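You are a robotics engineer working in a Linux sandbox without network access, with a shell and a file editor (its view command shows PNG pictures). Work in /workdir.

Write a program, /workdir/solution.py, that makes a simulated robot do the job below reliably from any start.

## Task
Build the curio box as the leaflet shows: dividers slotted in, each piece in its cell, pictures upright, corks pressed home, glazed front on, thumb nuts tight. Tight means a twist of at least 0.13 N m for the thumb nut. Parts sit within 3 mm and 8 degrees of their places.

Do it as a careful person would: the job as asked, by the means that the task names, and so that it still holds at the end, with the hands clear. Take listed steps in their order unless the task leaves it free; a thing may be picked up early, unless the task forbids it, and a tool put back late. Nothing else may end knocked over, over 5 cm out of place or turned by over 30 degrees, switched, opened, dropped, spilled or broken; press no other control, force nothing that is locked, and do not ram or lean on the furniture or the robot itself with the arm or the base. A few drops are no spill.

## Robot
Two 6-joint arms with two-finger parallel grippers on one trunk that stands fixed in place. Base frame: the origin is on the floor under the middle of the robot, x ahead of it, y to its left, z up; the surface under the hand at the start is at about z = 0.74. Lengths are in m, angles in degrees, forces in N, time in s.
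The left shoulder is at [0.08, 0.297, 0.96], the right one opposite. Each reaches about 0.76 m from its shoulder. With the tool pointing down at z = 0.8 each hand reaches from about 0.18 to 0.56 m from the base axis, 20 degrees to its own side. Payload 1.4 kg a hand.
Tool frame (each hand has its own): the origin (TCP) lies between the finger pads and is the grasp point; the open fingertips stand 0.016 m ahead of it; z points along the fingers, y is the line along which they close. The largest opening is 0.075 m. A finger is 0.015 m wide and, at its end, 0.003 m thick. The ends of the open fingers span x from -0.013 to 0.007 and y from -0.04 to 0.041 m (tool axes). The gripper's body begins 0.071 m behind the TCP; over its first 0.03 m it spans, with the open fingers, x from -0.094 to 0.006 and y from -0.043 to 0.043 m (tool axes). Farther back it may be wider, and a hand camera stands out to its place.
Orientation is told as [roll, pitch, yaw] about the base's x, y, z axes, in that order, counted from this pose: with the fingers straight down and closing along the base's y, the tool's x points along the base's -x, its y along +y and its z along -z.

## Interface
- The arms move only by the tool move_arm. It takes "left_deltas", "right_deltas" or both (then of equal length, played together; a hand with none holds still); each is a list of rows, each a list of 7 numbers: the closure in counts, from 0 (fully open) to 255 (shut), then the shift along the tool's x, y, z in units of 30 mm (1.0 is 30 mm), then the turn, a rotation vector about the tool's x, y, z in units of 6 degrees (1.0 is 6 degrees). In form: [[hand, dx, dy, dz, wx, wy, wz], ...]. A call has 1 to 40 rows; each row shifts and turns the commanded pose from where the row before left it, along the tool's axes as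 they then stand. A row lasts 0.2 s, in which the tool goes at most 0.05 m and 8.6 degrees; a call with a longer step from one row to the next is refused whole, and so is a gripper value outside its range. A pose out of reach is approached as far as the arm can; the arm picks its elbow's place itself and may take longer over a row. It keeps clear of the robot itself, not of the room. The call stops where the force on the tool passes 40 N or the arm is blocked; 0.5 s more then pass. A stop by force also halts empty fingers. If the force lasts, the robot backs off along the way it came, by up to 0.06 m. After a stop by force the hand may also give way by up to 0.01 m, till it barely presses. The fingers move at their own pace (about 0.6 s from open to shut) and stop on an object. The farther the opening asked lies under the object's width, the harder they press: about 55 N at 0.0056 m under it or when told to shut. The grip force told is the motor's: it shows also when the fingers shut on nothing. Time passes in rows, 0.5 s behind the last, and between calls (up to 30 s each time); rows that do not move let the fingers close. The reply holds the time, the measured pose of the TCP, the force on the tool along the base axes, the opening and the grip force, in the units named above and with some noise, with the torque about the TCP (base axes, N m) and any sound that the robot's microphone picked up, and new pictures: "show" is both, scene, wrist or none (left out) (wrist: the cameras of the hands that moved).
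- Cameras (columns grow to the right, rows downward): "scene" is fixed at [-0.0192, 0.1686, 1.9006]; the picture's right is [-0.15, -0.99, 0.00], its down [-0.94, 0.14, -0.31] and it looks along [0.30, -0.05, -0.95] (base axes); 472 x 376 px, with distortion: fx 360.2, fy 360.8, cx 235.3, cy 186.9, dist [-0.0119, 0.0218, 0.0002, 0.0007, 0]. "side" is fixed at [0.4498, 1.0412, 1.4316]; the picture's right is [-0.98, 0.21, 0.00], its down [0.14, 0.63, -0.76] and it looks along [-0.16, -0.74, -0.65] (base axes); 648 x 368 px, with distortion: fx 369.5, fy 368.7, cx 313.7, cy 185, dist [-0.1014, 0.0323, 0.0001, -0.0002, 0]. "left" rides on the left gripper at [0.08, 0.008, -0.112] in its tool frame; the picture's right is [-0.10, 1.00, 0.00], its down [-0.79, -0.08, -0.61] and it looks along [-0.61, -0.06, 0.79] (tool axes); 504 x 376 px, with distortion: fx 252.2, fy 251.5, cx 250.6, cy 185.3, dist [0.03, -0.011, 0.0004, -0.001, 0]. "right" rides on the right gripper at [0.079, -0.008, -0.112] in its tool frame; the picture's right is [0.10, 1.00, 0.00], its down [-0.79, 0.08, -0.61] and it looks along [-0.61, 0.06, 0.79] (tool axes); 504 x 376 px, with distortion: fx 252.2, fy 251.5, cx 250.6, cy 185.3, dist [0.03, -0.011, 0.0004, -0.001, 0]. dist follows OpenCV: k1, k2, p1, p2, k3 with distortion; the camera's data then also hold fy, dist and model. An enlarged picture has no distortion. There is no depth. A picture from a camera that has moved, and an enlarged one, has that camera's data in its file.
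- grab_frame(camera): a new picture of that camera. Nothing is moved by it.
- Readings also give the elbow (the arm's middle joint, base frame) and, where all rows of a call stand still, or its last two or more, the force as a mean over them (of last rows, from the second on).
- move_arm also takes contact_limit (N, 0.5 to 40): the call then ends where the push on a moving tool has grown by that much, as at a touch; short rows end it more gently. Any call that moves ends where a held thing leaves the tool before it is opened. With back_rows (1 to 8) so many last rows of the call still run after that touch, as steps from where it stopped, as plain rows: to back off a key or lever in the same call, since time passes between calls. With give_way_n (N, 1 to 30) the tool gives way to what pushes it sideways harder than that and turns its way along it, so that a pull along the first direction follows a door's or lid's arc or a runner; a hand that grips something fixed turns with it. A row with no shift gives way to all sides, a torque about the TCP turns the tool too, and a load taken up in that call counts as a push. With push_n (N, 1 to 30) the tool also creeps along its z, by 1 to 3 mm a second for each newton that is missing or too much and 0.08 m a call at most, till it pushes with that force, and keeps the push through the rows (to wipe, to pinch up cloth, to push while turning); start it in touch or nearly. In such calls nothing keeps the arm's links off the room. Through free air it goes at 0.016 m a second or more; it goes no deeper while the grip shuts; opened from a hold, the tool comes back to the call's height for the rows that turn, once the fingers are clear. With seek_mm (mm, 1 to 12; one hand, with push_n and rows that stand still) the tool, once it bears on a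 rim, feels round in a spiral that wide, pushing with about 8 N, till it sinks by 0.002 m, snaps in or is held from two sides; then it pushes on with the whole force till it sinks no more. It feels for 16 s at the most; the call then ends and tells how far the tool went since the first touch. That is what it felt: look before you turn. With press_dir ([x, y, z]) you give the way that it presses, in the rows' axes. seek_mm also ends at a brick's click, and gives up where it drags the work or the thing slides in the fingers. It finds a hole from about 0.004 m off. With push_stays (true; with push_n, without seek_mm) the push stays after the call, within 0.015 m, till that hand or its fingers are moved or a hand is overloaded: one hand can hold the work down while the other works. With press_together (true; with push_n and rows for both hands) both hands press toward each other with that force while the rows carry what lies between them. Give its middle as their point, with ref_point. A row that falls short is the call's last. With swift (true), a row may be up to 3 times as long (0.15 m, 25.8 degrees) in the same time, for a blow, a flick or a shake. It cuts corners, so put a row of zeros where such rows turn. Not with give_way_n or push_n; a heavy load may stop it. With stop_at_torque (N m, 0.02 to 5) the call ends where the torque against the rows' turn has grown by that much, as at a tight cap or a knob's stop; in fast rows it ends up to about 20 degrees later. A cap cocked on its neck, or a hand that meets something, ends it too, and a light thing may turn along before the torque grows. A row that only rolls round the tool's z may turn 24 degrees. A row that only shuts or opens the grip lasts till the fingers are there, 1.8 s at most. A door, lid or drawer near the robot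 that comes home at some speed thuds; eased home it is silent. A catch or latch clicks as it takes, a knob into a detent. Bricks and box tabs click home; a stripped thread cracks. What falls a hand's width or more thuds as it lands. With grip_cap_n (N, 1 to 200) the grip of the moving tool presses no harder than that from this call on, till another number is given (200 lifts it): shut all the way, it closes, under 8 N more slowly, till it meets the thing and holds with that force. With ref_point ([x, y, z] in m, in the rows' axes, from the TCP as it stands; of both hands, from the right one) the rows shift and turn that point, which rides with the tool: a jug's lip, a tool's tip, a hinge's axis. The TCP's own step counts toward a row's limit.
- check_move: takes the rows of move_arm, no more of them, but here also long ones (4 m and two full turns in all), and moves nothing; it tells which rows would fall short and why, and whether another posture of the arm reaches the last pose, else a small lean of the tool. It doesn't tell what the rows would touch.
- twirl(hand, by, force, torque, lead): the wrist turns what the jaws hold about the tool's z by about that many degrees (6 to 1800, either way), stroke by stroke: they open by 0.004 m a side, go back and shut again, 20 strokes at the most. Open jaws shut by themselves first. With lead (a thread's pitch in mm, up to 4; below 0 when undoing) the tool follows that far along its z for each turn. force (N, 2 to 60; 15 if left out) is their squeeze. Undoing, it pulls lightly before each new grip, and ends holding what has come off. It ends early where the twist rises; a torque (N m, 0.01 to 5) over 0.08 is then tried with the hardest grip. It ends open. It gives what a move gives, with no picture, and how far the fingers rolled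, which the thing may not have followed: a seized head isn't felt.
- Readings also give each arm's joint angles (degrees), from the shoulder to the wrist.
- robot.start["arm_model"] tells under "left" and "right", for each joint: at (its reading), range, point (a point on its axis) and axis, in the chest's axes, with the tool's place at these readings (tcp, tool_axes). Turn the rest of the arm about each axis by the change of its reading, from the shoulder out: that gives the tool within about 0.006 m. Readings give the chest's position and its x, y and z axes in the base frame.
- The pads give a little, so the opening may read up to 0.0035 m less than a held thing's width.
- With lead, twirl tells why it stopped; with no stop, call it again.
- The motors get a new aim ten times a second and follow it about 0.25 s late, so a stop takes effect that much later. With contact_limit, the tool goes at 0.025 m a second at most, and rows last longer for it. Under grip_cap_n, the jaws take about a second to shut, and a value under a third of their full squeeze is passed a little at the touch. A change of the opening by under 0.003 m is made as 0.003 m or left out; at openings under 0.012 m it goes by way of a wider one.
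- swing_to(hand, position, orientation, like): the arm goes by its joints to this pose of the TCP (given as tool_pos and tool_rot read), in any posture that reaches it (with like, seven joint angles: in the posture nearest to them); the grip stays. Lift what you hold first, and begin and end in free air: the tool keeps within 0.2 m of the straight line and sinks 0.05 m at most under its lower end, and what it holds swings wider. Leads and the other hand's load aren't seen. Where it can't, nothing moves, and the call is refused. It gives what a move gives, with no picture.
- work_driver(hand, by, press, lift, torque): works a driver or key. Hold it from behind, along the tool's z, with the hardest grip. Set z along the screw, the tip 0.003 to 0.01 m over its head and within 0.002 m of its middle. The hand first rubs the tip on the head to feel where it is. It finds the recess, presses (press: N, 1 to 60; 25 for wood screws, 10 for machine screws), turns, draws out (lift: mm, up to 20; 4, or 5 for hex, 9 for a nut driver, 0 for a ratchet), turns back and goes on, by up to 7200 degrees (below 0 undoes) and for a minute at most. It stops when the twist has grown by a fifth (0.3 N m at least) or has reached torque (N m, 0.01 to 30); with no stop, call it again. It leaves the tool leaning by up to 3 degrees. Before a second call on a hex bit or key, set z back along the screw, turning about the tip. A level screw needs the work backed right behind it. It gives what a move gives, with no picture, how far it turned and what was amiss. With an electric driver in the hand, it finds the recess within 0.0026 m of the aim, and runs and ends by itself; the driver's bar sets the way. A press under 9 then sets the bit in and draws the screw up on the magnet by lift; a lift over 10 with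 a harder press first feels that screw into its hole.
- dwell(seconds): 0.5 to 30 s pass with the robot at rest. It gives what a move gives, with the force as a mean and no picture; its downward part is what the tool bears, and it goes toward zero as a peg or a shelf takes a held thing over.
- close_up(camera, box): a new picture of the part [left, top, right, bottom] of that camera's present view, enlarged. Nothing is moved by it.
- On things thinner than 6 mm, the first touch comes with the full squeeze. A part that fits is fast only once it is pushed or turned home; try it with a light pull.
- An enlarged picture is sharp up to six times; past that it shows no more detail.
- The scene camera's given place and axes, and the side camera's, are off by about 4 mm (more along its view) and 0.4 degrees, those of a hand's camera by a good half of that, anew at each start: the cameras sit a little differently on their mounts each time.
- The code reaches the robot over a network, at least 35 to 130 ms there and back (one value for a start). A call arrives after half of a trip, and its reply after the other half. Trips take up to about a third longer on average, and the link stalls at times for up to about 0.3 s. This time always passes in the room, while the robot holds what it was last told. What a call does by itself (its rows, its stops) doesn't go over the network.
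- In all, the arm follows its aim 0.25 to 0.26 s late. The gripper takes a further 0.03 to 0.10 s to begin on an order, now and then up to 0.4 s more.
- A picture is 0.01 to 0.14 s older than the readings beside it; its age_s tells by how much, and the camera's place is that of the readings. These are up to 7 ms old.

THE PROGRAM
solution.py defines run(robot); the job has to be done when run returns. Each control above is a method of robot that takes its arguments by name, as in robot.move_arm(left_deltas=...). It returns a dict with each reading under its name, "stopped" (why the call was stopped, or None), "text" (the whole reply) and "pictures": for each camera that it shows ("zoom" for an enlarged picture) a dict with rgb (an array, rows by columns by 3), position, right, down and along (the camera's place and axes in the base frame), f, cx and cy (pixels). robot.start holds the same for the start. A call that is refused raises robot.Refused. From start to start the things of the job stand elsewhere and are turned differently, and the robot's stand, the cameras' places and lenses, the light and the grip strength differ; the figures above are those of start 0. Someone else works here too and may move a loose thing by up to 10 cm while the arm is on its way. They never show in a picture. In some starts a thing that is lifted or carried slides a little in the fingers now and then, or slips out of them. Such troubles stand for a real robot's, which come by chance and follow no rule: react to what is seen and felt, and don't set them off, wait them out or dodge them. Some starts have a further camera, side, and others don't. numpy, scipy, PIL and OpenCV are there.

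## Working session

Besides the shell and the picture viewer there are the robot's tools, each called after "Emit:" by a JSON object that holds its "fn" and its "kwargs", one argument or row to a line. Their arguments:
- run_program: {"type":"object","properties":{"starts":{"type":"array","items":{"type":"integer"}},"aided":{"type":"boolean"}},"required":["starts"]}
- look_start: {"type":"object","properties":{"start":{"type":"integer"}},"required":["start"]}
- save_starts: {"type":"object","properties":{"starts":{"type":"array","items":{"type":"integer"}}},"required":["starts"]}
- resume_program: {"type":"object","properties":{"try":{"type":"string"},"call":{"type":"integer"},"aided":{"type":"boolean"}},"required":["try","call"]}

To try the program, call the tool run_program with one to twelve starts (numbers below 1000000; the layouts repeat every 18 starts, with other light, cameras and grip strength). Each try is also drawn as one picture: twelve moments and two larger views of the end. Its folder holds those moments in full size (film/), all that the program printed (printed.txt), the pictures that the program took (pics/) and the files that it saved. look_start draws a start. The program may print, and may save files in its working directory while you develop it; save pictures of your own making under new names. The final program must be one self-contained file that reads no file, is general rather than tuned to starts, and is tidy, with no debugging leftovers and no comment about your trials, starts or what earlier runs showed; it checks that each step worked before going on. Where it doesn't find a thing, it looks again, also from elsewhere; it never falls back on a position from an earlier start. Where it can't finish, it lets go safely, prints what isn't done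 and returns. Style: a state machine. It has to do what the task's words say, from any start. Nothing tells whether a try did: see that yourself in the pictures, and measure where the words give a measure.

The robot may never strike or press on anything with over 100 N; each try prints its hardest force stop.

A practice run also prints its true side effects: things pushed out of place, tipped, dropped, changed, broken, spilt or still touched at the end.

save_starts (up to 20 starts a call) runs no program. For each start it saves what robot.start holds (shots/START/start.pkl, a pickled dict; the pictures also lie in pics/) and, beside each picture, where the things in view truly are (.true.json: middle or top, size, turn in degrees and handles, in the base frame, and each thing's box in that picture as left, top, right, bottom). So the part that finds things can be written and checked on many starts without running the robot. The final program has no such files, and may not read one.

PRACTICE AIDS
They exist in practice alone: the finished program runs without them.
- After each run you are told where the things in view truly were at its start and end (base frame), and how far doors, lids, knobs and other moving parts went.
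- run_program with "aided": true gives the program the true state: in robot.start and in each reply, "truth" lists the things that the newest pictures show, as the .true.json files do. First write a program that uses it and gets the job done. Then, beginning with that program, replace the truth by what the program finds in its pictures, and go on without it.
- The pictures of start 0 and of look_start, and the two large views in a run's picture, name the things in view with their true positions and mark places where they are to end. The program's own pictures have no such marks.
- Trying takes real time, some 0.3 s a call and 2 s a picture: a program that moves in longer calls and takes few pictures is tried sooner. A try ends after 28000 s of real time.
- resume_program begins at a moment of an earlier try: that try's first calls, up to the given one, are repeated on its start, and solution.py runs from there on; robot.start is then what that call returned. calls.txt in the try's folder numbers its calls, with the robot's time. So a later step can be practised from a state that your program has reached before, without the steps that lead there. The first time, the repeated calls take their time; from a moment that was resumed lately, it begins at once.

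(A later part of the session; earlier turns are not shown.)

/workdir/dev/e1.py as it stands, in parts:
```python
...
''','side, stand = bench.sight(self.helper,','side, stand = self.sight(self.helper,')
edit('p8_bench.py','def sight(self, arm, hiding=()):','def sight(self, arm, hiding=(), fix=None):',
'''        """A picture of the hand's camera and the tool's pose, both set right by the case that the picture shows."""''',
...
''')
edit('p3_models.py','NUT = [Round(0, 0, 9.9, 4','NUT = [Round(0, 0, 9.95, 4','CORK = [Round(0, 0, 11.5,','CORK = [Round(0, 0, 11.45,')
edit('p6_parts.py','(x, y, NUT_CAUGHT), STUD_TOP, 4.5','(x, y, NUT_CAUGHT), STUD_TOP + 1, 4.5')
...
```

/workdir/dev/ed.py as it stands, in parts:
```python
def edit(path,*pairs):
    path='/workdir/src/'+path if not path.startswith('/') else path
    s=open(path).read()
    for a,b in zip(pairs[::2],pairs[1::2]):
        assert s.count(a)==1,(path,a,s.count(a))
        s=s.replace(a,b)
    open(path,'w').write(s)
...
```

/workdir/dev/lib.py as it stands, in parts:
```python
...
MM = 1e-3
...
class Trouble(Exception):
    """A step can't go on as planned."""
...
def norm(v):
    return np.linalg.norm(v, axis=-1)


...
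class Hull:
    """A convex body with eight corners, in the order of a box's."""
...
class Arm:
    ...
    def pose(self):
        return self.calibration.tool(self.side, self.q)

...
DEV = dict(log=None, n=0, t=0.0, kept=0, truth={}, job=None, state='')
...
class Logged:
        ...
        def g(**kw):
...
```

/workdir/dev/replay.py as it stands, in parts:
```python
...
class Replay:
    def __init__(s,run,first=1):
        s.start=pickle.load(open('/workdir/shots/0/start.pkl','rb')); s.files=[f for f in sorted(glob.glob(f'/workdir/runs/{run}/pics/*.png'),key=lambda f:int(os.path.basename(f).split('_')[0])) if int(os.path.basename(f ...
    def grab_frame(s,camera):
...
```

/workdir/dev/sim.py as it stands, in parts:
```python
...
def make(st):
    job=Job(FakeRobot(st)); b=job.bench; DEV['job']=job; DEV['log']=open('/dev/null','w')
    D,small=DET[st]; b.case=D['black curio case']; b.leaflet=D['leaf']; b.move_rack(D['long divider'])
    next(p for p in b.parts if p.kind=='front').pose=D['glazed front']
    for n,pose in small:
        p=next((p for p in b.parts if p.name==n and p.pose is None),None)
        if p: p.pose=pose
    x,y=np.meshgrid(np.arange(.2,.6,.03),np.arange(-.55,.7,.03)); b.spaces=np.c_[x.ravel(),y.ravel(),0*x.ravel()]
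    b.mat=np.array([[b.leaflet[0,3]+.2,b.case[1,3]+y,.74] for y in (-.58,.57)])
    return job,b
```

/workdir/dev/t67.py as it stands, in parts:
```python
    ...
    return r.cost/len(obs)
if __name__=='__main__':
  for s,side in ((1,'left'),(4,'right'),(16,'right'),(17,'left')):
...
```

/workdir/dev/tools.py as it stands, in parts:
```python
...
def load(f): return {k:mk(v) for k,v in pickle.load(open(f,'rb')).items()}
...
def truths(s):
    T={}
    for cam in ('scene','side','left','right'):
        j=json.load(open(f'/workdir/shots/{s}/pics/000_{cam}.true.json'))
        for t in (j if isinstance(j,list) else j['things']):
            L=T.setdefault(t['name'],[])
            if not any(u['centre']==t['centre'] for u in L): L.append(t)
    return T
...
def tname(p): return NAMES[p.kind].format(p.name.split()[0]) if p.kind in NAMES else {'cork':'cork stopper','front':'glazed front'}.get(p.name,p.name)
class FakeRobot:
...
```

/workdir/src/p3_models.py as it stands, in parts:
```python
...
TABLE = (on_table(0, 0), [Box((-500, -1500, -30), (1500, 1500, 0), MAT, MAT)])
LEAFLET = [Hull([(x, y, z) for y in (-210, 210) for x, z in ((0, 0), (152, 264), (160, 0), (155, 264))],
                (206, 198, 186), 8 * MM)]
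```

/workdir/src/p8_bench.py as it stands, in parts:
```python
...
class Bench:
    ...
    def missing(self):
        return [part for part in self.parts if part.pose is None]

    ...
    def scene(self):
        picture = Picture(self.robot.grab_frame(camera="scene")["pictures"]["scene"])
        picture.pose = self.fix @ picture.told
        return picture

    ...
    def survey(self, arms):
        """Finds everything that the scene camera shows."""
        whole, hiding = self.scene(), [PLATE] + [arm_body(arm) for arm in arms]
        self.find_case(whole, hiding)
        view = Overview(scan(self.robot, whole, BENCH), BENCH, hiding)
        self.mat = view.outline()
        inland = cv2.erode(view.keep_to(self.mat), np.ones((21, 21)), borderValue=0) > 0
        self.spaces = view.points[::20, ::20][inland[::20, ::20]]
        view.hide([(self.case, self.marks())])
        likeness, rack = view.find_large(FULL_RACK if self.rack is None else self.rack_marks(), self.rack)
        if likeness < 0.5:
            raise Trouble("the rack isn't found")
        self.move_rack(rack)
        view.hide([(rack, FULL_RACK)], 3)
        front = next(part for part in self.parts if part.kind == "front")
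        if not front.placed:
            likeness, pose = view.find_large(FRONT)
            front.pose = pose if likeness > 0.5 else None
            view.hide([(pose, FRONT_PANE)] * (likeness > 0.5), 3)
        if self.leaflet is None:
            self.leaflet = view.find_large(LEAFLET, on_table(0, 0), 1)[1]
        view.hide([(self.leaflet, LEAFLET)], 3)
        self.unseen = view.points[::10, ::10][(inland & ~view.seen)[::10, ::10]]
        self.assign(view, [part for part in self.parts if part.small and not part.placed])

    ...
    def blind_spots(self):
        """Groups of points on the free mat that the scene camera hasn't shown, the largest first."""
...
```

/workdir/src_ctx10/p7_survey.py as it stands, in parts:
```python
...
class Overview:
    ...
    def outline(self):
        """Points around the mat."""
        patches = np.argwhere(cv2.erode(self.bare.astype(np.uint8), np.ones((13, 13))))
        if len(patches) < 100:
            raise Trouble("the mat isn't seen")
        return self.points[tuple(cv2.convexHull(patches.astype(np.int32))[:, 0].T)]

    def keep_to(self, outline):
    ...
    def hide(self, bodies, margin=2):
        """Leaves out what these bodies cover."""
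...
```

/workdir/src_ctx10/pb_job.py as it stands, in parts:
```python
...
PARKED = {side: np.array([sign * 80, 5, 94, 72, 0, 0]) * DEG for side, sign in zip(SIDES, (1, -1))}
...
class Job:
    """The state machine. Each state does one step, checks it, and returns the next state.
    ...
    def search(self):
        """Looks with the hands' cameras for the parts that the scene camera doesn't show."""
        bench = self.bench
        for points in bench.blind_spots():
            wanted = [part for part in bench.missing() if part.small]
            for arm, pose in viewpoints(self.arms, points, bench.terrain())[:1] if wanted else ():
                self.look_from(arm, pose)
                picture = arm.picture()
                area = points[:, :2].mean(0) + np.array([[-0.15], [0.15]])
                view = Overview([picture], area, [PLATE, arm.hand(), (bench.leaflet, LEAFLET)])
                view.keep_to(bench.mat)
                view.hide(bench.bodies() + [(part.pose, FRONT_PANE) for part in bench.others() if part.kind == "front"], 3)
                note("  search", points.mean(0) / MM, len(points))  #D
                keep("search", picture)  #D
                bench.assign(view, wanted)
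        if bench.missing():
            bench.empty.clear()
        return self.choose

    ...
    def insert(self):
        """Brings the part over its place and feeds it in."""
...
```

```bash
cd /workdir; cat > dev/e2.py <<'EOF'
import sys; sys.path.insert(0,'dev'); from ed import *
edit('p7_survey.py','''        """Points around the mat."""
        patches = np.argwhere(cv2.erode(self.bare.astype(np.uint8), np.ones((13, 13))))
        if len(patches) < 100:
            raise Trouble("the mat isn't seen")
        return self.points[tuple(cv2.convexHull(patches.astype(np.int32))[:, 0].T)]
''','''        """Points around the mat, which goes on behind the edge of the robot's plate."""
        points = self.points[cv2.erode(self.bare.astype(np.uint8), np.ones((13, 13))) > 0]
        if len(points) < 100:
            raise Trouble("the mat isn't seen")
        points = np.vstack([points, points[points[:, 0] < 0.24] * [0, 1, 1] + [0.156, 0, 0]])
        return points[ConvexHull(points[:, :2]).vertices]
''')
edit('p3_models.py','''LEAFLET = [Hull(''','''EASEL = [Hull([(x, y, z) for y in (-213, 213) for x, z in ((0, 0), (152, 264), (155, 264), (260, 0))])]
LEAFLET = [Hull(''')
edit('p8_bench.py','view.hide([(self.leaflet, LEAFLET)], 3)','view.hide([(self.leaflet, EASEL)], 3)')
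edit('pb_job.py','(bench.leaflet, LEAFLET)]','(bench.leaflet, EASEL)]')
EOF
python3 dev/e2.py; bash dev/build.sh; cat > dev/t78.py <<'EOF'
# replays the first survey of recorded runs
from tools import *
import lib,os,re
class Replay(FakeRobot):
    def __init__(s,d,st,first=0):
        FakeRobot.__init__(s,st); s.d=d
        s.files=sorted((f for f in glob.glob(d+'/pics/*.png') if re.search('(scene|zoom).png',f) and int(os.path.basename(f).split('_')[0])>first),key=lambda f:int(os.path.basename(f).split('_')[0]))
    def nxt(s,key):
        f=s.files.pop(0); assert key in f,f
        j=json.load(open(f[:-4]+'.json')); j['rgb']=np.ascontiguousarray(cv2.imread(f)[...,::-1]); return {'pictures':{key:j}}
    def grab_frame(s,camera): return s.nxt('scene')
    def close_up(s,camera,box): return s.nxt('zoom')
def replay(d):
    st=int(d.split('start')[1])%18; job=Job(Replay(d,st)); DEV['job']=job; DEV['log']=open('/dev/null','w')
    for a in job.arms: a.q=PARKED[a.side].copy()
    job.bench.survey(job.arms); return job,st
if __name__=='__main__':
  for d in sorted(sum((glob.glob(f'/workdir/runs/{r}*') for r in sys.argv[1:]),[])):
    R=[]; old=lib.read_block
    def rb(*a):
        r=old(*a); R.append(f'{a[2][:2]} {r[0]:.2f}'); return r
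    lib.read_block=rb
    try: job,st=replay(d)
    except Exception as e: print(d,repr(e)); continue
    finally: lib.read_block=old
    b=job.bench; T=truths(st); bad=[]
    for p in b.parts:
        ts=T.get(tname(p),[])
        if p.small and p.pose is not None and ts and p.kind!='cork' and min(norm(p.pose[:2,3]-t['centre'][:2]) for t in ts)>.03: bad.append(p.name)
    print(d[-11:],st,'missing',[p.name for p in b.missing()],'bad',bad,R,[ (tuple((g.mean(0)[:2]/MM).round().astype(int).tolist()),len(g)) for g in b.blind_spots()][:4] if b.missing() else '',flush=True)
EOF
cd dev; python3 t78.py 043 > /tmp/a.txt & python3 t78.py 039 041 > /tmp/b.txt; wait; cat /tmp/a.txt /tmp/b.txt | cut -c1-220
```

```text
043_start18 0 missing ['red jar', 'red reel'] bad [] ['wa 0.94', 'be 0.97', 'fi 0.95'] [((258, 527), 12), ((242, 406), 10), ((273, 649), 10), ((550, 539), 12)]
043_start19 1 missing [] bad [] ['wa 0.95', 'be 0.97', 'fi 0.95'] 
043_start20 2 missing [] bad [] ['wa 0.95', 'be 0.96', 'fi 0.96'] 
043_start21 3 missing [] bad [] ['wa 0.95', 'be 0.97', 'fi 0.96'] 
043_start22 4 missing [] bad [] ['wa 0.95', 'be 0.97', 'fi 0.96'] 
043_start23 5 missing ['thumb nut'] bad [] ['wa 0.97', 'be 0.98', 'fi 0.95'] [((432, 365), 11), ((700, 400), 11), ((435, 496), 12), ((435, 255), 8)]
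043_start25 7 missing [] bad [] ['wa 0.98', 'be 0.97', 'fi 0.95'] 
043_start26 8 missing [] bad [] ['wa 0.95', 'be 0.97', 'fi 0.97'] 
043_start27 9 missing [] bad [] ['wa 0.96', 'be 0.97', 'fi 0.97'] 
043_start30 12 missing [] bad ['red reel', 'black reel'] ['wa 0.95', 'be 0.95', 'fi 0.97'] 
043_start34 16 missing [] bad [] ['wa 0.94', 'be 0.98', 'fi 0.95'] 
043_start35 17 missing [] bad [] ['wa 0.97', 'be 0.98', 'fi 0.96'] 
/039_start1 1 missing [] bad [] ['wa 0.92', 'be 0.97', 'fi 0.95'] 
039_start12 12 missing [] bad [] ['wa 0.95', 'be 0.96', 'fi 0.96'] 
039_start14 14 missing [] bad [] ['wa 0.96', 'be 0.97', 'fi 0.96'] 
039_start16 16 missing [] bad [] ['wa 0.95', 'be 0.96', 'fi 0.96'] 
039_start17 17 missing [] bad ['red reel', 'black reel'] ['wa 0.95', 'be 0.97', 'fi 0.97'] 
/039_start3 3 missing [] bad [] ['wa 0.95', 'be 0.97', 'fi 0.96'] 
/039_start4 4 missing ['thumb nut'] bad ['red reel', 'black reel'] ['wa 0.94', 'be 0.98', 'fi 0.95'] [((470, 487), 11), ((736, 491), 11), ((482, 593), 9), ((465, 405), 6)]
/039_start5 5 missing [] bad [] ['wa 0.96', 'be 0.97', 'fi 0.95'] 
/039_start7 7 missing ['thumb nut'] bad [] ['wa 0.96', 'be 0.96', 'fi 0.95'] [((408, 571), 11), ((424, 439), 12), ((705, 540), 12), ((572, 309), 8)]
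/039_start9 9 missing [] bad [] ['wa 0.96', 'be 0.98', 'fi 0.94'] 
/workdir/runs/041_start1 IndexError('pop from empty list')
/workdir/runs/041_start16 IndexError('pop from empty list')
/workdir/runs/041_start17 IndexError('pop from empty list')
/workdir/runs/041_start4 IndexError('pop from empty list')
```

```bash
cd /workdir; ls; wc -l src/*.py dev/hooks.py; cat dev/config.json; cat dev/build.sh
```

```text
__pycache__
dev
exp
mont.py
pics
runs
shots
solution.py
src
src_ctx10
src_ctx9
start0
v
   191 src/p1_geometry.py
   326 src/p2_vision.py
   113 src/p3_models.py
   253 src/p4_arm.py
   129 src/p5_space.py
   239 src/p6_parts.py
   167 src/p7_survey.py
   271 src/p8_bench.py
   163 src/p9_insert.py
    91 src/pa_fasten.py
   456 src/pb_job.py
   106 dev/hooks.py
  2505 total
{"max": 120}
#!/bin/bash
cd /workdir; cat src/p*.py dev/hooks.py > dev/lib.py
cat dev/lib.py "$@" > solution.py
python3 -m py_compile solution.py
```

```bash
cd /workdir; cat src/p1*.py src/p2*.py
```

```text
"""Builds the curio box: dividers, jars, corks, reels, picture blocks, glazed front, thumb nuts.

The hand cameras are fitted to a model of the case, which gives the arms' true poses. Each part is
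found, gripped, measured in the fingers, brought over its place, felt in and checked. The job runs
as a state machine (class Job). Lengths are in metres and angles in radians unless named otherwise.
"""
import contextlib
import functools
import itertools
from typing import NamedTuple

import cv2
import numpy as np
from scipy.linalg import block_diag
from scipy.optimize import linear_sum_assignment
from scipy.spatial import ConvexHull, cKDTree
from scipy.spatial.transform import Rotation

cv2.setNumThreads(1)

MM = 1e-3
DEG = np.pi / 180
TABLE_Z = 0.74
UP = np.array([0.0, 0.0, 1.0])


class Trouble(Exception):
    """A step can't go on as planned."""


# ---------------------------------------------------------------------------------------------
# Poses (4 x 4 matrices)

def rot(vector):
    return cv2.Rodrigues(np.asarray(vector, float))[0]


def rotvec(R):
    return Rotation.from_matrix(R).as_rotvec()


def rot_x(a):
    return np.array([[1, 0, 0], [0, np.cos(a), -np.sin(a)], [0, np.sin(a), np.cos(a)]])


def rot_y(a):
    return np.array([[np.cos(a), 0, np.sin(a)], [0, 1, 0], [-np.sin(a), 0, np.cos(a)]])


def rot_z(a):
    return np.array([[np.cos(a), -np.sin(a), 0], [np.sin(a), np.cos(a), 0], [0, 0, 1]])


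def frame(R=None, p=(0, 0, 0)):
    T = np.eye(4)
    T[:3, 3] = p
    if R is not None:
        T[:3, :3] = R
    return T


def at(x=0.0, y=0.0, z=0.0, yaw=0.0):
    return frame(rot_z(yaw), (x, y, z))


def on_table(x, y, yaw=0.0):
    return at(x, y, TABLE_Z, yaw)


def inv(T):
    return frame(T[:3, :3].T, -T[:3, :3].T @ T[:3, 3])


def apply(T, points):
    return np.asarray(points, float) @ T[:3, :3].T + T[:3, 3]


def shifted(T, offset):
    return frame(T[:3, :3], T[:3, 3] + offset)


def raised(T, height):
    return shifted(T, UP * height)


def twist(six):
    return frame(rot(six[3:]), six[:3])


def untwist(T):
    return np.r_[T[:3, 3], rotvec(T[:3, :3])]


def blend(A, B, share):
    turn = rot(rotvec(A[:3, :3].T @ B[:3, :3]) * share)
    return frame(A[:3, :3] @ turn, A[:3, 3] + (B[:3, 3] - A[:3, 3]) * share)


def yaw_of(T):
    return np.arctan2(T[1, 0] - T[0, 1], T[0, 0] + T[1, 1])


def toward(heading):
    return rot_z(heading)[:, 0]


def levelled(T):
    return on_table(*T[:2, 3], yaw_of(T))


def wrap(angle, period=2 * np.pi):
    return (angle + period / 2) % period - period / 2


def norm(v):
    return np.linalg.norm(v, axis=-1)


def unit(v):
    return v / np.maximum(norm(v), 1e-12)[..., None]


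def gap_xy(A, B):
    return norm(A[:2, 3] - B[:2, 3])


def gap_yaw(A, B):
    return abs(wrap(yaw_of(A) - yaw_of(B)))


# ---------------------------------------------------------------------------------------------
# Arm kinematics. Joints: azimuth, shoulder, elbow, wrist pitch, wrist yaw, roll.

SIDES = ("left", "right")
SHOULDER = {"left": np.array([0.06, 0.3, 0.96]), "right": np.array([0.06, -0.3, 0.96])}
LINKS = np.array([[0.02, 0, 0], [0, 0, 0.264], [0.245, 0, 0.06], [0.074, 0, 0]])
WRIST_TO_TCP = np.array([0.044, 0, 0.1663])
FLANGE = np.array([[0.0, 0, 1], [0, 1, 0], [-1, 0, 0]])
DOWN = np.diag([-1.0, 1, -1])
JOINT_LOW = np.array([-140, -88, 14, -88, -88, -118]) * DEG
JOINT_HIGH = np.array([140, 118, 175, 88, 88, 118]) * DEG
STRAIGHT = np.arctan2(LINKS[2, 2], LINKS[2, 0])
FOLDING = np.array([0, -0.49, 1, -0.51, 0, 0])
WEIGHTS = 9.81 * np.array([1.47, 0.98, 0.47, 0.4, 0.65])


def pointing(yaw, lean, bank=0.0):
    """Tool axes: fingers down, leant toward the heading `yaw`, banked along the closing line."""
    return rot_z(yaw) @ rot_x(bank) @ rot_y(-lean) @ DOWN


def forward(side, q):
    """The TCP's pose and the places of the joints."""
    R = rot_z(q[0])
    places = [SHOULDER[side]]
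    for link, pitch in zip(LINKS, (0, q[1], q[2] - np.pi / 2, q[3])):
        R = R @ rot_y(pitch)
        places.append(places[-1] + R @ link)
    R = R @ rot_z(-q[4]) @ rot_x(q[5]) @ FLANGE
    return frame(R, places[-1] + R @ WRIST_TO_TCP), np.array(places)


def inverse(side, T):
    """Joint angles for a TCP pose; beyond the reach, the elbow's angle falls under its limit."""
    wrist = apply(T, -WRIST_TO_TCP) - SHOULDER[side]
    azimuth = np.arctan2(wrist[1], wrist[0])
    M = rot_z(-azimuth) @ T[:3, :3] @ FLANGE.T
    swing, pitch = -np.arcsin(np.clip(M[1, 0], -1, 1)), np.arctan2(-M[2, 0], M[0, 0])
    rest = (rot_y(pitch) @ rot_z(-swing)).T @ M
    out = np.hypot(wrist[0], wrist[1]) - LINKS[0, 0] - LINKS[3, 0] * np.cos(pitch)
    high = wrist[2] + LINKS[3, 0] * np.sin(pitch)
    upper, fore, span = LINKS[1, 2], norm(LINKS[2]), np.hypot(out, high)
    inner = np.arccos(np.clip((upper**2 + span**2 - fore**2) / (2 * upper * span), -1, 1))
    bend = np.arccos(np.clip((span**2 - upper**2 - fore**2) / (2 * upper * fore), -1, 1))
    shoulder = np.pi / 2 - np.arctan2(high, out) - inner
    elbow = bend + STRAIGHT - 5 * max(span - upper - fore, 0)
    return np.array([azimuth, shoulder, elbow, pitch - shoulder - elbow + np.pi / 2, swing,
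                     np.arctan2(rest[2, 1], rest[1, 1])])


def leverage(side, q):
    """How the TCP shifts and turns with each joint, and the torques of the arm's weight on the three pitch joints."""
    tool, places = forward(side, q)
    outward, across, _ = rot_z(q[0]).T
    pitch = q[1:4].sum()
    axes = np.array([UP, across, across, across, outward * np.cos(pitch) - UP * np.sin(pitch), tool[:3, 2]]).T
    levers = (tool[:3, 3] - places[[0, 1, 2, 3, 4, 4]]).T
    shifts = axes[[1, 2, 0]] * levers[[2, 0, 1]] - axes[[2, 0, 1]] * levers[[1, 2, 0]]
    out = places[1:] @ outward
    centres = np.array([*(out[:3] + out[1:]) / 2, out[3], out[3] + 0.075 * tool[:3, 2] @ outward])
    return np.vstack([shifts, axes]), np.triu(centres - out[:3, None]) @ WEIGHTS


# ---------------------------------------------------------------------------------------------
# Solids, pictures and the fitting of models to edges

UNKNOWN = (np.nan,) * 3


class Box:
    """An upright box with the colours of its top and its sides; `step` spaces its edge points."""

    def __init__(self, low, high, top, side, step=6 * MM):
        self.low, self.high = np.minimum(low, high) * MM, np.maximum(low, high) * MM
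        self.top, self.side, self.step = top, side, step
        self.outline = None

    def hit(self, origin, rays):
        a, b = (self.low - origin) / rays, (self.high - origin) / rays
        near = np.minimum(a, b)
        depth = near.max(1)
        return np.where((depth < np.maximum(a, b).min(1)) & (depth > 0), depth, np.inf), near.argmax(1) == 2

    def edges(self, eye):
        if self.outline is None:
            points, ways = [np.zeros((0, 3))], [np.zeros((0, 3))]
            for k in range(3):
                i, j = (k + 1) % 3, (k + 2) % 3
                count = int(round((self.high[k] - self.low[k]) / self.step))
                for a, b in itertools.product((self.low, self.high), repeat=2) if count > 1 else ():
                    line = np.empty((count, 3))
                    line[:, k] = self.low[k] + (self.high[k] - self.low[k]) * (np.arange(count) + 0.5) / count
                    line[:, i], line[:, j] = a[i], b[j]
                    points.append(line)
                    ways.append(np.tile(np.eye(3)[k], (count, 1)))
            self.outline = np.vstack(points), np.vstack(ways)
        return self.outline

    def corners(self):
        return np.array(list(itertools.product(*zip(self.low, self.high))))


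class Round:
    """An upright cylinder, tube (with `bore`) or cone (with `foot`, its lower radius)."""

    def __init__(self, x, y, radius, z0, z1, top, side, bore=0.0, foot=None, count=24):
        self.centre = np.array([x, y]) * MM
        self.radius, self.z0, self.z1, self.bore = radius * MM, z0 * MM, z1 * MM, bore * MM
        self.foot = self.radius if foot is None else foot * MM
        self.top, self.side, self.count = top, side, count

    def hit(self, origin, rays):
        e = origin[:2] - self.centre
        a, b, c = (rays[:, :2] ** 2).sum(1), rays[:, :2] @ e, e @ e
        depth, on_top = np.full(len(rays), np.inf), np.zeros(len(rays), bool)
        for z, radius in ((self.z1, self.radius), (self.z0, self.foot)):
            t = (z - origin[2]) / rays[:, 2]
            square = a * t * t + 2 * b * t + c
            depth = np.where((t > 0) & (square < radius**2) & (square >= self.bore**2), np.minimum(t, depth), depth)
        cap = depth
        taper = (self.radius - self.foot) / (self.z1 - self.z0)
        walls = [(self.foot + taper * (origin[2] - self.z0), taper * rays[:, 2], -1)]
        for r, grow, sign in walls + [(self.bore, 0.0, 1)] * bool(self.bore):
            A, B = a - grow**2, b - r * grow
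            root = B * B - A * (c - r * r)
            t = (sign * np.sqrt(np.abs(root)) - B) / A
            z = origin[2] + t * rays[:, 2]
            depth = np.where((root > 0) & (t > 0) & (z > self.z0) & (z < self.z1), np.minimum(t, depth), depth)
        return depth, depth == cap

    def edges(self, eye):
        angle = np.arange(self.count) * 2 * np.pi / max(self.count, 1)
        out = np.c_[np.cos(angle), np.sin(angle), 0 * angle]
        rims = [(self.radius, self.z1)] + [(self.bore, self.z1)] * bool(self.bore)
        if self.z1 - self.z0 > 0.8 * MM:
            rims += [(self.foot, self.z0)] + [(self.bore, self.z0)] * bool(self.bore)
        points = [out * r + [*self.centre, z] for r, z in rims]
        ways = [np.cross(UP, out)] * len(rims)
        if self.z1 - self.z0 > 7 * MM and self.count:
            e = eye[:2] - self.centre
            spread = np.arccos(min(1.0, self.radius / norm(e)))
            share = (np.arange(8)[:, None] + 0.5) / 8
            for a in np.arctan2(e[1], e[0]) + np.array([spread, -spread]):
                low, high = (np.array([*(self.centre + r * np.array([np.cos(a), np.sin(a)])), z])
                             for r, z in ((self.foot, self.z0), (self.radius, self.z1)))
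                points.append(low + share * (high - low))
                ways.append(np.tile(unit(high - low), (8, 1)))
        return np.vstack(points), np.vstack(ways)

    def corners(self):
        return np.array([[*(self.centre + r * np.array([np.cos(a), np.sin(a)])), z]
                         for r, z in ((self.foot, self.z0), (self.radius, self.z1))
                         for a in np.arange(16) * np.pi / 8])


class Hull:
    """A convex body with eight corners, in the order of a box's."""

    def __init__(self, corners, colour=UNKNOWN, step=3 * MM):
        self.points = np.array(corners, float) * MM
        planes = np.unique(ConvexHull(self.points).equations.round(6), axis=0)
        self.normals, self.offsets = planes[:, :3], planes[:, 3]
        self.top = self.side = colour
        self.step = step

    def hit(self, origin, rays):
        toward = rays @ self.normals.T
        t = -(self.normals @ origin + self.offsets) / np.where(toward == 0, 1e-12, toward)
        enter, leave = np.where(toward < 0, t, 0).max(1), np.where(toward < 0, np.inf, t).min(1)
        return np.where((enter < leave) & (enter > 0), enter, np.inf), np.zeros(len(rays), bool)

    def edges(self, eye=None):
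        points, ways = [], []
        for a, b in (self.points[[i, i | bit]] for i in range(8) for bit in (1, 2, 4) if not i & bit):
            count = int(norm(b - a) / self.step) + 1
            points.append(a + (b - a) * (np.arange(count)[:, None] + 0.5) / count)
            ways.append(np.tile(unit(b - a), (count, 1)))
        return np.vstack(points), np.vstack(ways)

    def corners(self):
        return self.points


class Posed:
    """A solid that is moved to another pose."""

    def __init__(self, pose, solid):
        self.pose, self.solid, self.top, self.side = pose, solid, solid.top, solid.side

    def hit(self, origin, rays):
        return self.solid.hit(apply(inv(self.pose), origin), rays @ self.pose[:3, :3])

    def edges(self, eye):
        points, ways = self.solid.edges(apply(inv(self.pose), eye))
        return apply(self.pose, points), ways @ self.pose[:3, :3].T

    def corners(self):
        return apply(self.pose, self.solid.corners())


class Picture:
    """An undistorted picture with its camera's pose."""

    def __init__(self, data):
        self.rgb = data["rgb"]
        self.focal = np.array([data["f"], data.get("fy", data["f"])], float)
        self.centre = np.array([data["cx"], data["cy"]], float)
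        u, _, v = np.linalg.svd(np.array([data["right"], data["down"], data["along"]], float).T)
        self.pose = self.told = frame(u @ v, data["position"])
        self.size = np.array(self.rgb.shape[1::-1])
        if data.get("dist") is not None:
            K = np.array([[self.focal[0], 0, self.centre[0]], [0, self.focal[1], self.centre[1]], [0, 0, 1]])
            self.rgb = cv2.undistort(self.rgb, K, np.array(data["dist"], float))
        self.smooth, self.grains = cv2.GaussianBlur(self.rgb.astype(np.float32), (0, 0), 0.7), {}

    def grain(self, blur):
        """The direction of the edges, as a field of doubled angles that is longer where they are clear."""
        if blur not in self.grains:
            dx, dy = (cv2.Sobel(self.smooth, -1, *order, scale=1 / 8) for order in ((1, 0), (0, 1)))
            xx, xy, yy = ((a * b).sum(-1) for a, b in ((dx, dx), (dx, dy), (dy, dy)))
            field = np.dstack([xx - yy, 2 * xy]) / (xx + yy + 40)[..., None]
            self.grains[blur] = cv2.GaussianBlur(field, (0, 0), blur * 0.4)
        return self.grains[blur]

    def local(self, points):
        return (points - self.pose[:3, 3]) @ self.pose[:3, :3]

    def pixels(self, points):
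        X = self.local(points)
        return X[..., :2] / np.maximum(X[..., 2:], 1e-3) * self.focal + self.centre

    def rays(self, pixels):
        flat = (pixels - self.centre) / self.focal
        return np.concatenate([flat, np.ones_like(flat[..., :1])], -1) @ self.pose[:3, :3].T

    def inside(self, pixels, border=4):
        return ((pixels > border) & (pixels < self.size - 1 - border)).all(-1)

    def sample(self, pixels, image=None):
        pixels = pixels.astype(np.float32)
        return cv2.remap(self.smooth if image is None else image, pixels[..., 0], pixels[..., 1],
                         cv2.INTER_LINEAR, borderMode=cv2.BORDER_REPLICATE)


def cast(bodies, origin, rays):
    """Colour, depth and body number that each ray meets first. A body is (pose, solids)."""
    depth, colour = np.full(len(rays), np.inf), np.full((len(rays), 3), np.nan)
    which = np.full(len(rays), -1)
    with np.errstate(divide="ignore", invalid="ignore"):
        for number, (pose, solids) in enumerate(bodies):
            start, ways = apply(inv(pose), origin), rays @ pose[:3, :3]
            for solid in solids:
                t, on_top = solid.hit(start, ways)
                nearer = t < depth
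                if nearer.any():
                    depth[nearer], which[nearer] = t[nearer], number
                    colour[nearer] = np.where(on_top[nearer, None], solid.top, solid.side)
    return colour, depth, which


class Edges:
    """The edge points of a model that a picture should show, each with the change of colour across it.

    A `blind` view takes any change of colour, for close views of parts whose shading is not known.
    """

    def __init__(self, picture, pose, solids, scenery, blind=False):
        eye = picture.pose[:3, 3]
        outlines = [solid.edges(apply(inv(pose), eye)) for solid in solids]
        points, ways = (np.vstack(part) for part in zip(*outlines))
        world = apply(pose, points)
        pixels, depth = picture.pixels(world), picture.local(world)[:, 2]
        along = unit(picture.pixels(world + 1e-4 * ways @ pose[:3, :3].T) - pixels)
        index = np.flatnonzero((depth > 0.02) & picture.inside(pixels))
        normals, pixels = np.c_[-along[index, 1], along[index, 0]], pixels[index]
        probes = np.vstack([pixels + k * normals for k in (1.5, -1.5, 0.1, -0.1)])
        colour, seen, which = cast([(pose, solids)] + scenery, eye, picture.rays(probes))
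        if blind:
            colour[(which != 0) & (seen > np.tile(depth[index], 4))] = -100
        colour, seen = colour.reshape(4, -1, 3), seen.reshape(4, -1)
        change = colour[0] - colour[1]
        keep = ((norm(change) > 45) & (seen[2:].min(0) > depth[index] - 1.5 * MM)
                & (norm(colour[:2] - colour[2:]).sum(0) < 1))
        self.picture, self.index, self.points, self.normals = picture, index[keep], points[index[keep]], normals[keep]
        self.blind, self.change = blind, unit(change[keep])
        self.contrast = np.full(keep.sum(), 40.0) if blind else norm(change[keep])

    def strength(self, gradient, pick=slice(None)):
        """How strongly colour gradients (..., point, 3) run the expected way."""
        if self.blind:
            return norm(gradient)
        return np.maximum((gradient * self.change[pick]).sum(-1), 0) ** 3 / ((gradient**2).sum(-1) + 1e-3)

    def best_shift(self, pose, reach):
        """The shift in pixels, up to `reach`, that lays most points on fitting edges, and its score."""
        step = max(2.0, reach / 18)
        pick = slice(None, None, 1 + len(self.points) // 250)
        grid = np.array(list(itertools.product(np.arange(-reach, reach + 0.1, step), repeat=2)))
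        grid = grid[norm(grid) <= reach]
        pixels, normals = self.picture.pixels(apply(pose, self.points[pick]))[None] + grid[:, None], self.normals[pick]
        if self.blind:
            doubled = np.c_[normals[:, 0] ** 2 - normals[:, 1] ** 2, 2 * normals.prod(1)]
            score = (self.picture.sample(pixels, self.picture.grain(step)) * doubled).sum(-1).mean(1)
        else:
            image = cv2.GaussianBlur(self.picture.smooth, (0, 0), step * 0.6)
            gradient = self.picture.sample(pixels + normals / 2, image) - self.picture.sample(pixels - normals / 2, image)
            score = np.tanh(self.strength(gradient, pick) * step**0.5 / (self.contrast[pick] * 0.12)).mean(1)
        score = score * (1 - 0.1 * (norm(grid) / reach) ** 2)
        return score.max(), grid[score.argmax()]

    def measure(self, pose, reach):
        """Finds each point's edge within `reach` pixels along its normal."""
        pixels = self.picture.pixels(apply(pose, self.points))
        offsets = np.arange(-reach - 1, reach + 1.01, 0.5)
        line = pixels[None] + offsets[:, None, None] * self.normals
        aside, spread = self.normals[:, ::-1] * [1, -1], (-3, -1.5, 0, 1.5, 3) if self.blind else (-1, 0, 1)
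        profile = sum(self.picture.sample(line + k * aside) for k in spread) / len(spread)
        power, offsets = self.strength(profile[2:] - profile[:-2]), offsets[1:-1]
        peaks = power[1:-1] * (power[1:-1] >= power[:-2]) * (power[1:-1] > power[2:])
        liking = np.minimum(peaks, 0.3 * self.contrast) * np.exp(-0.5 * (offsets[1:-1, None] / reach) ** 2)
        j, i = liking.argmax(0), np.arange(len(pixels))
        a, b, c = power[j, i], power[j + 1, i], power[j + 2, i]
        fine = np.clip(0.25 * (a - c) / np.minimum(a - 2 * b + c, -1e-6), -0.5, 0.5)
        self.found = pixels + (offsets[j + 1] + fine)[:, None] * self.normals
        self.weight = np.clip(peaks[j, i] / (0.15 * self.contrast), 0, 1) * (peaks[j, i] > (2.5 if self.blind else 4))

    def linearise(self, pose, axes):
        """Distances to the found edges, and their change with a twist in the frame `axes`."""
        picture, world = self.picture, apply(pose, self.points)
        X, scaled = picture.local(world), self.normals * picture.focal
        slope = np.c_[scaled, -(scaled * X[:, :2]).sum(1) / X[:, 2]] / X[:, 2:]
        slope = slope @ picture.pose[:3, :3].T @ axes[:3, :3]
        miss = ((self.found - picture.pixels(world)) * self.normals).sum(1)
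        return miss, np.c_[slope, np.cross(apply(inv(axes), world), slope)]


class Fit:
    """Fits a model's pose to pictures. `sigma` tells how far it may shift and turn in the frame `axes`.

    With `reach`, the first picture is searched that many pixels around the pose and its `variants`.
    """

    def __init__(self, pictures, pose, solids, scenery, sigma, axes=None, reach=0, rounds=(6, 4, 3, 2, 2),
                 blind=False, variants=()):
        self.pose, self.score, self.count, self.information = pose, 0.0, 0, np.zeros((6, 6))
        self.views, self.start = [], pose
        self.axes = axes = pose if axes is None else axes
        prior = np.diag(np.asarray(sigma, float) ** -2)
        moved = np.zeros(6)
        if reach:
            moved = self.first_guess(Edges(pictures[0], pose, solids, scenery, blind), prior, reach, variants)
        for number, width in enumerate(rounds):
            self.pose = self.posed(moved)
            if number in (0, 2):
                views = (Edges(picture, self.pose, solids, scenery, blind) for picture in pictures)
                self.views = [view for view in views if len(view.points)]
                if sum(len(view.points) for view in self.views) < 10:
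                    return
            for view in self.views:
                view.measure(self.pose, width)
            sure = np.concatenate([view.weight for view in self.views])
            for step in range(4):
                miss, slope = (np.concatenate(part) for part in
                               zip(*(view.linearise(self.pose, axes @ twist(moved)) for view in self.views)))
                weight = sure / (1 + (miss / (0.3 * width / (1 + 0.5 * step) + 0.2)) ** 2) ** 2
                self.information = slope.T @ (slope * weight[:, None])
                change = np.linalg.solve(self.information + prior, slope.T @ (weight * miss) - prior @ moved)
                moved = untwist(twist(moved) @ twist(change))
                self.pose = self.posed(moved)
        self.count = len(miss)
        self.score = np.mean((sure > 0.3) & (np.abs(miss) < 1.2))

    def posed(self, moved):
        return self.axes @ twist(moved) @ inv(self.axes) @ self.start

    def first_guess(self, view, prior, reach, variants):
        if len(view.points) < 10:
            return np.zeros(6)
        (_, shift), pose = max(((view.best_shift(pose, reach), pose) for pose in (self.start, *variants)),
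                               key=lambda option: option[0][0])
        view.found = view.picture.pixels(apply(pose, view.points)) + shift
        moved = untwist(inv(self.axes) @ pose @ inv(self.start) @ self.axes)
        for _ in range(3):
            miss, slope = view.linearise(self.posed(moved), self.axes @ twist(moved))
            change = np.linalg.solve(slope.T @ slope + prior, slope.T @ miss - prior @ moved)
            moved = untwist(twist(moved) @ twist(change))
        return moved
```

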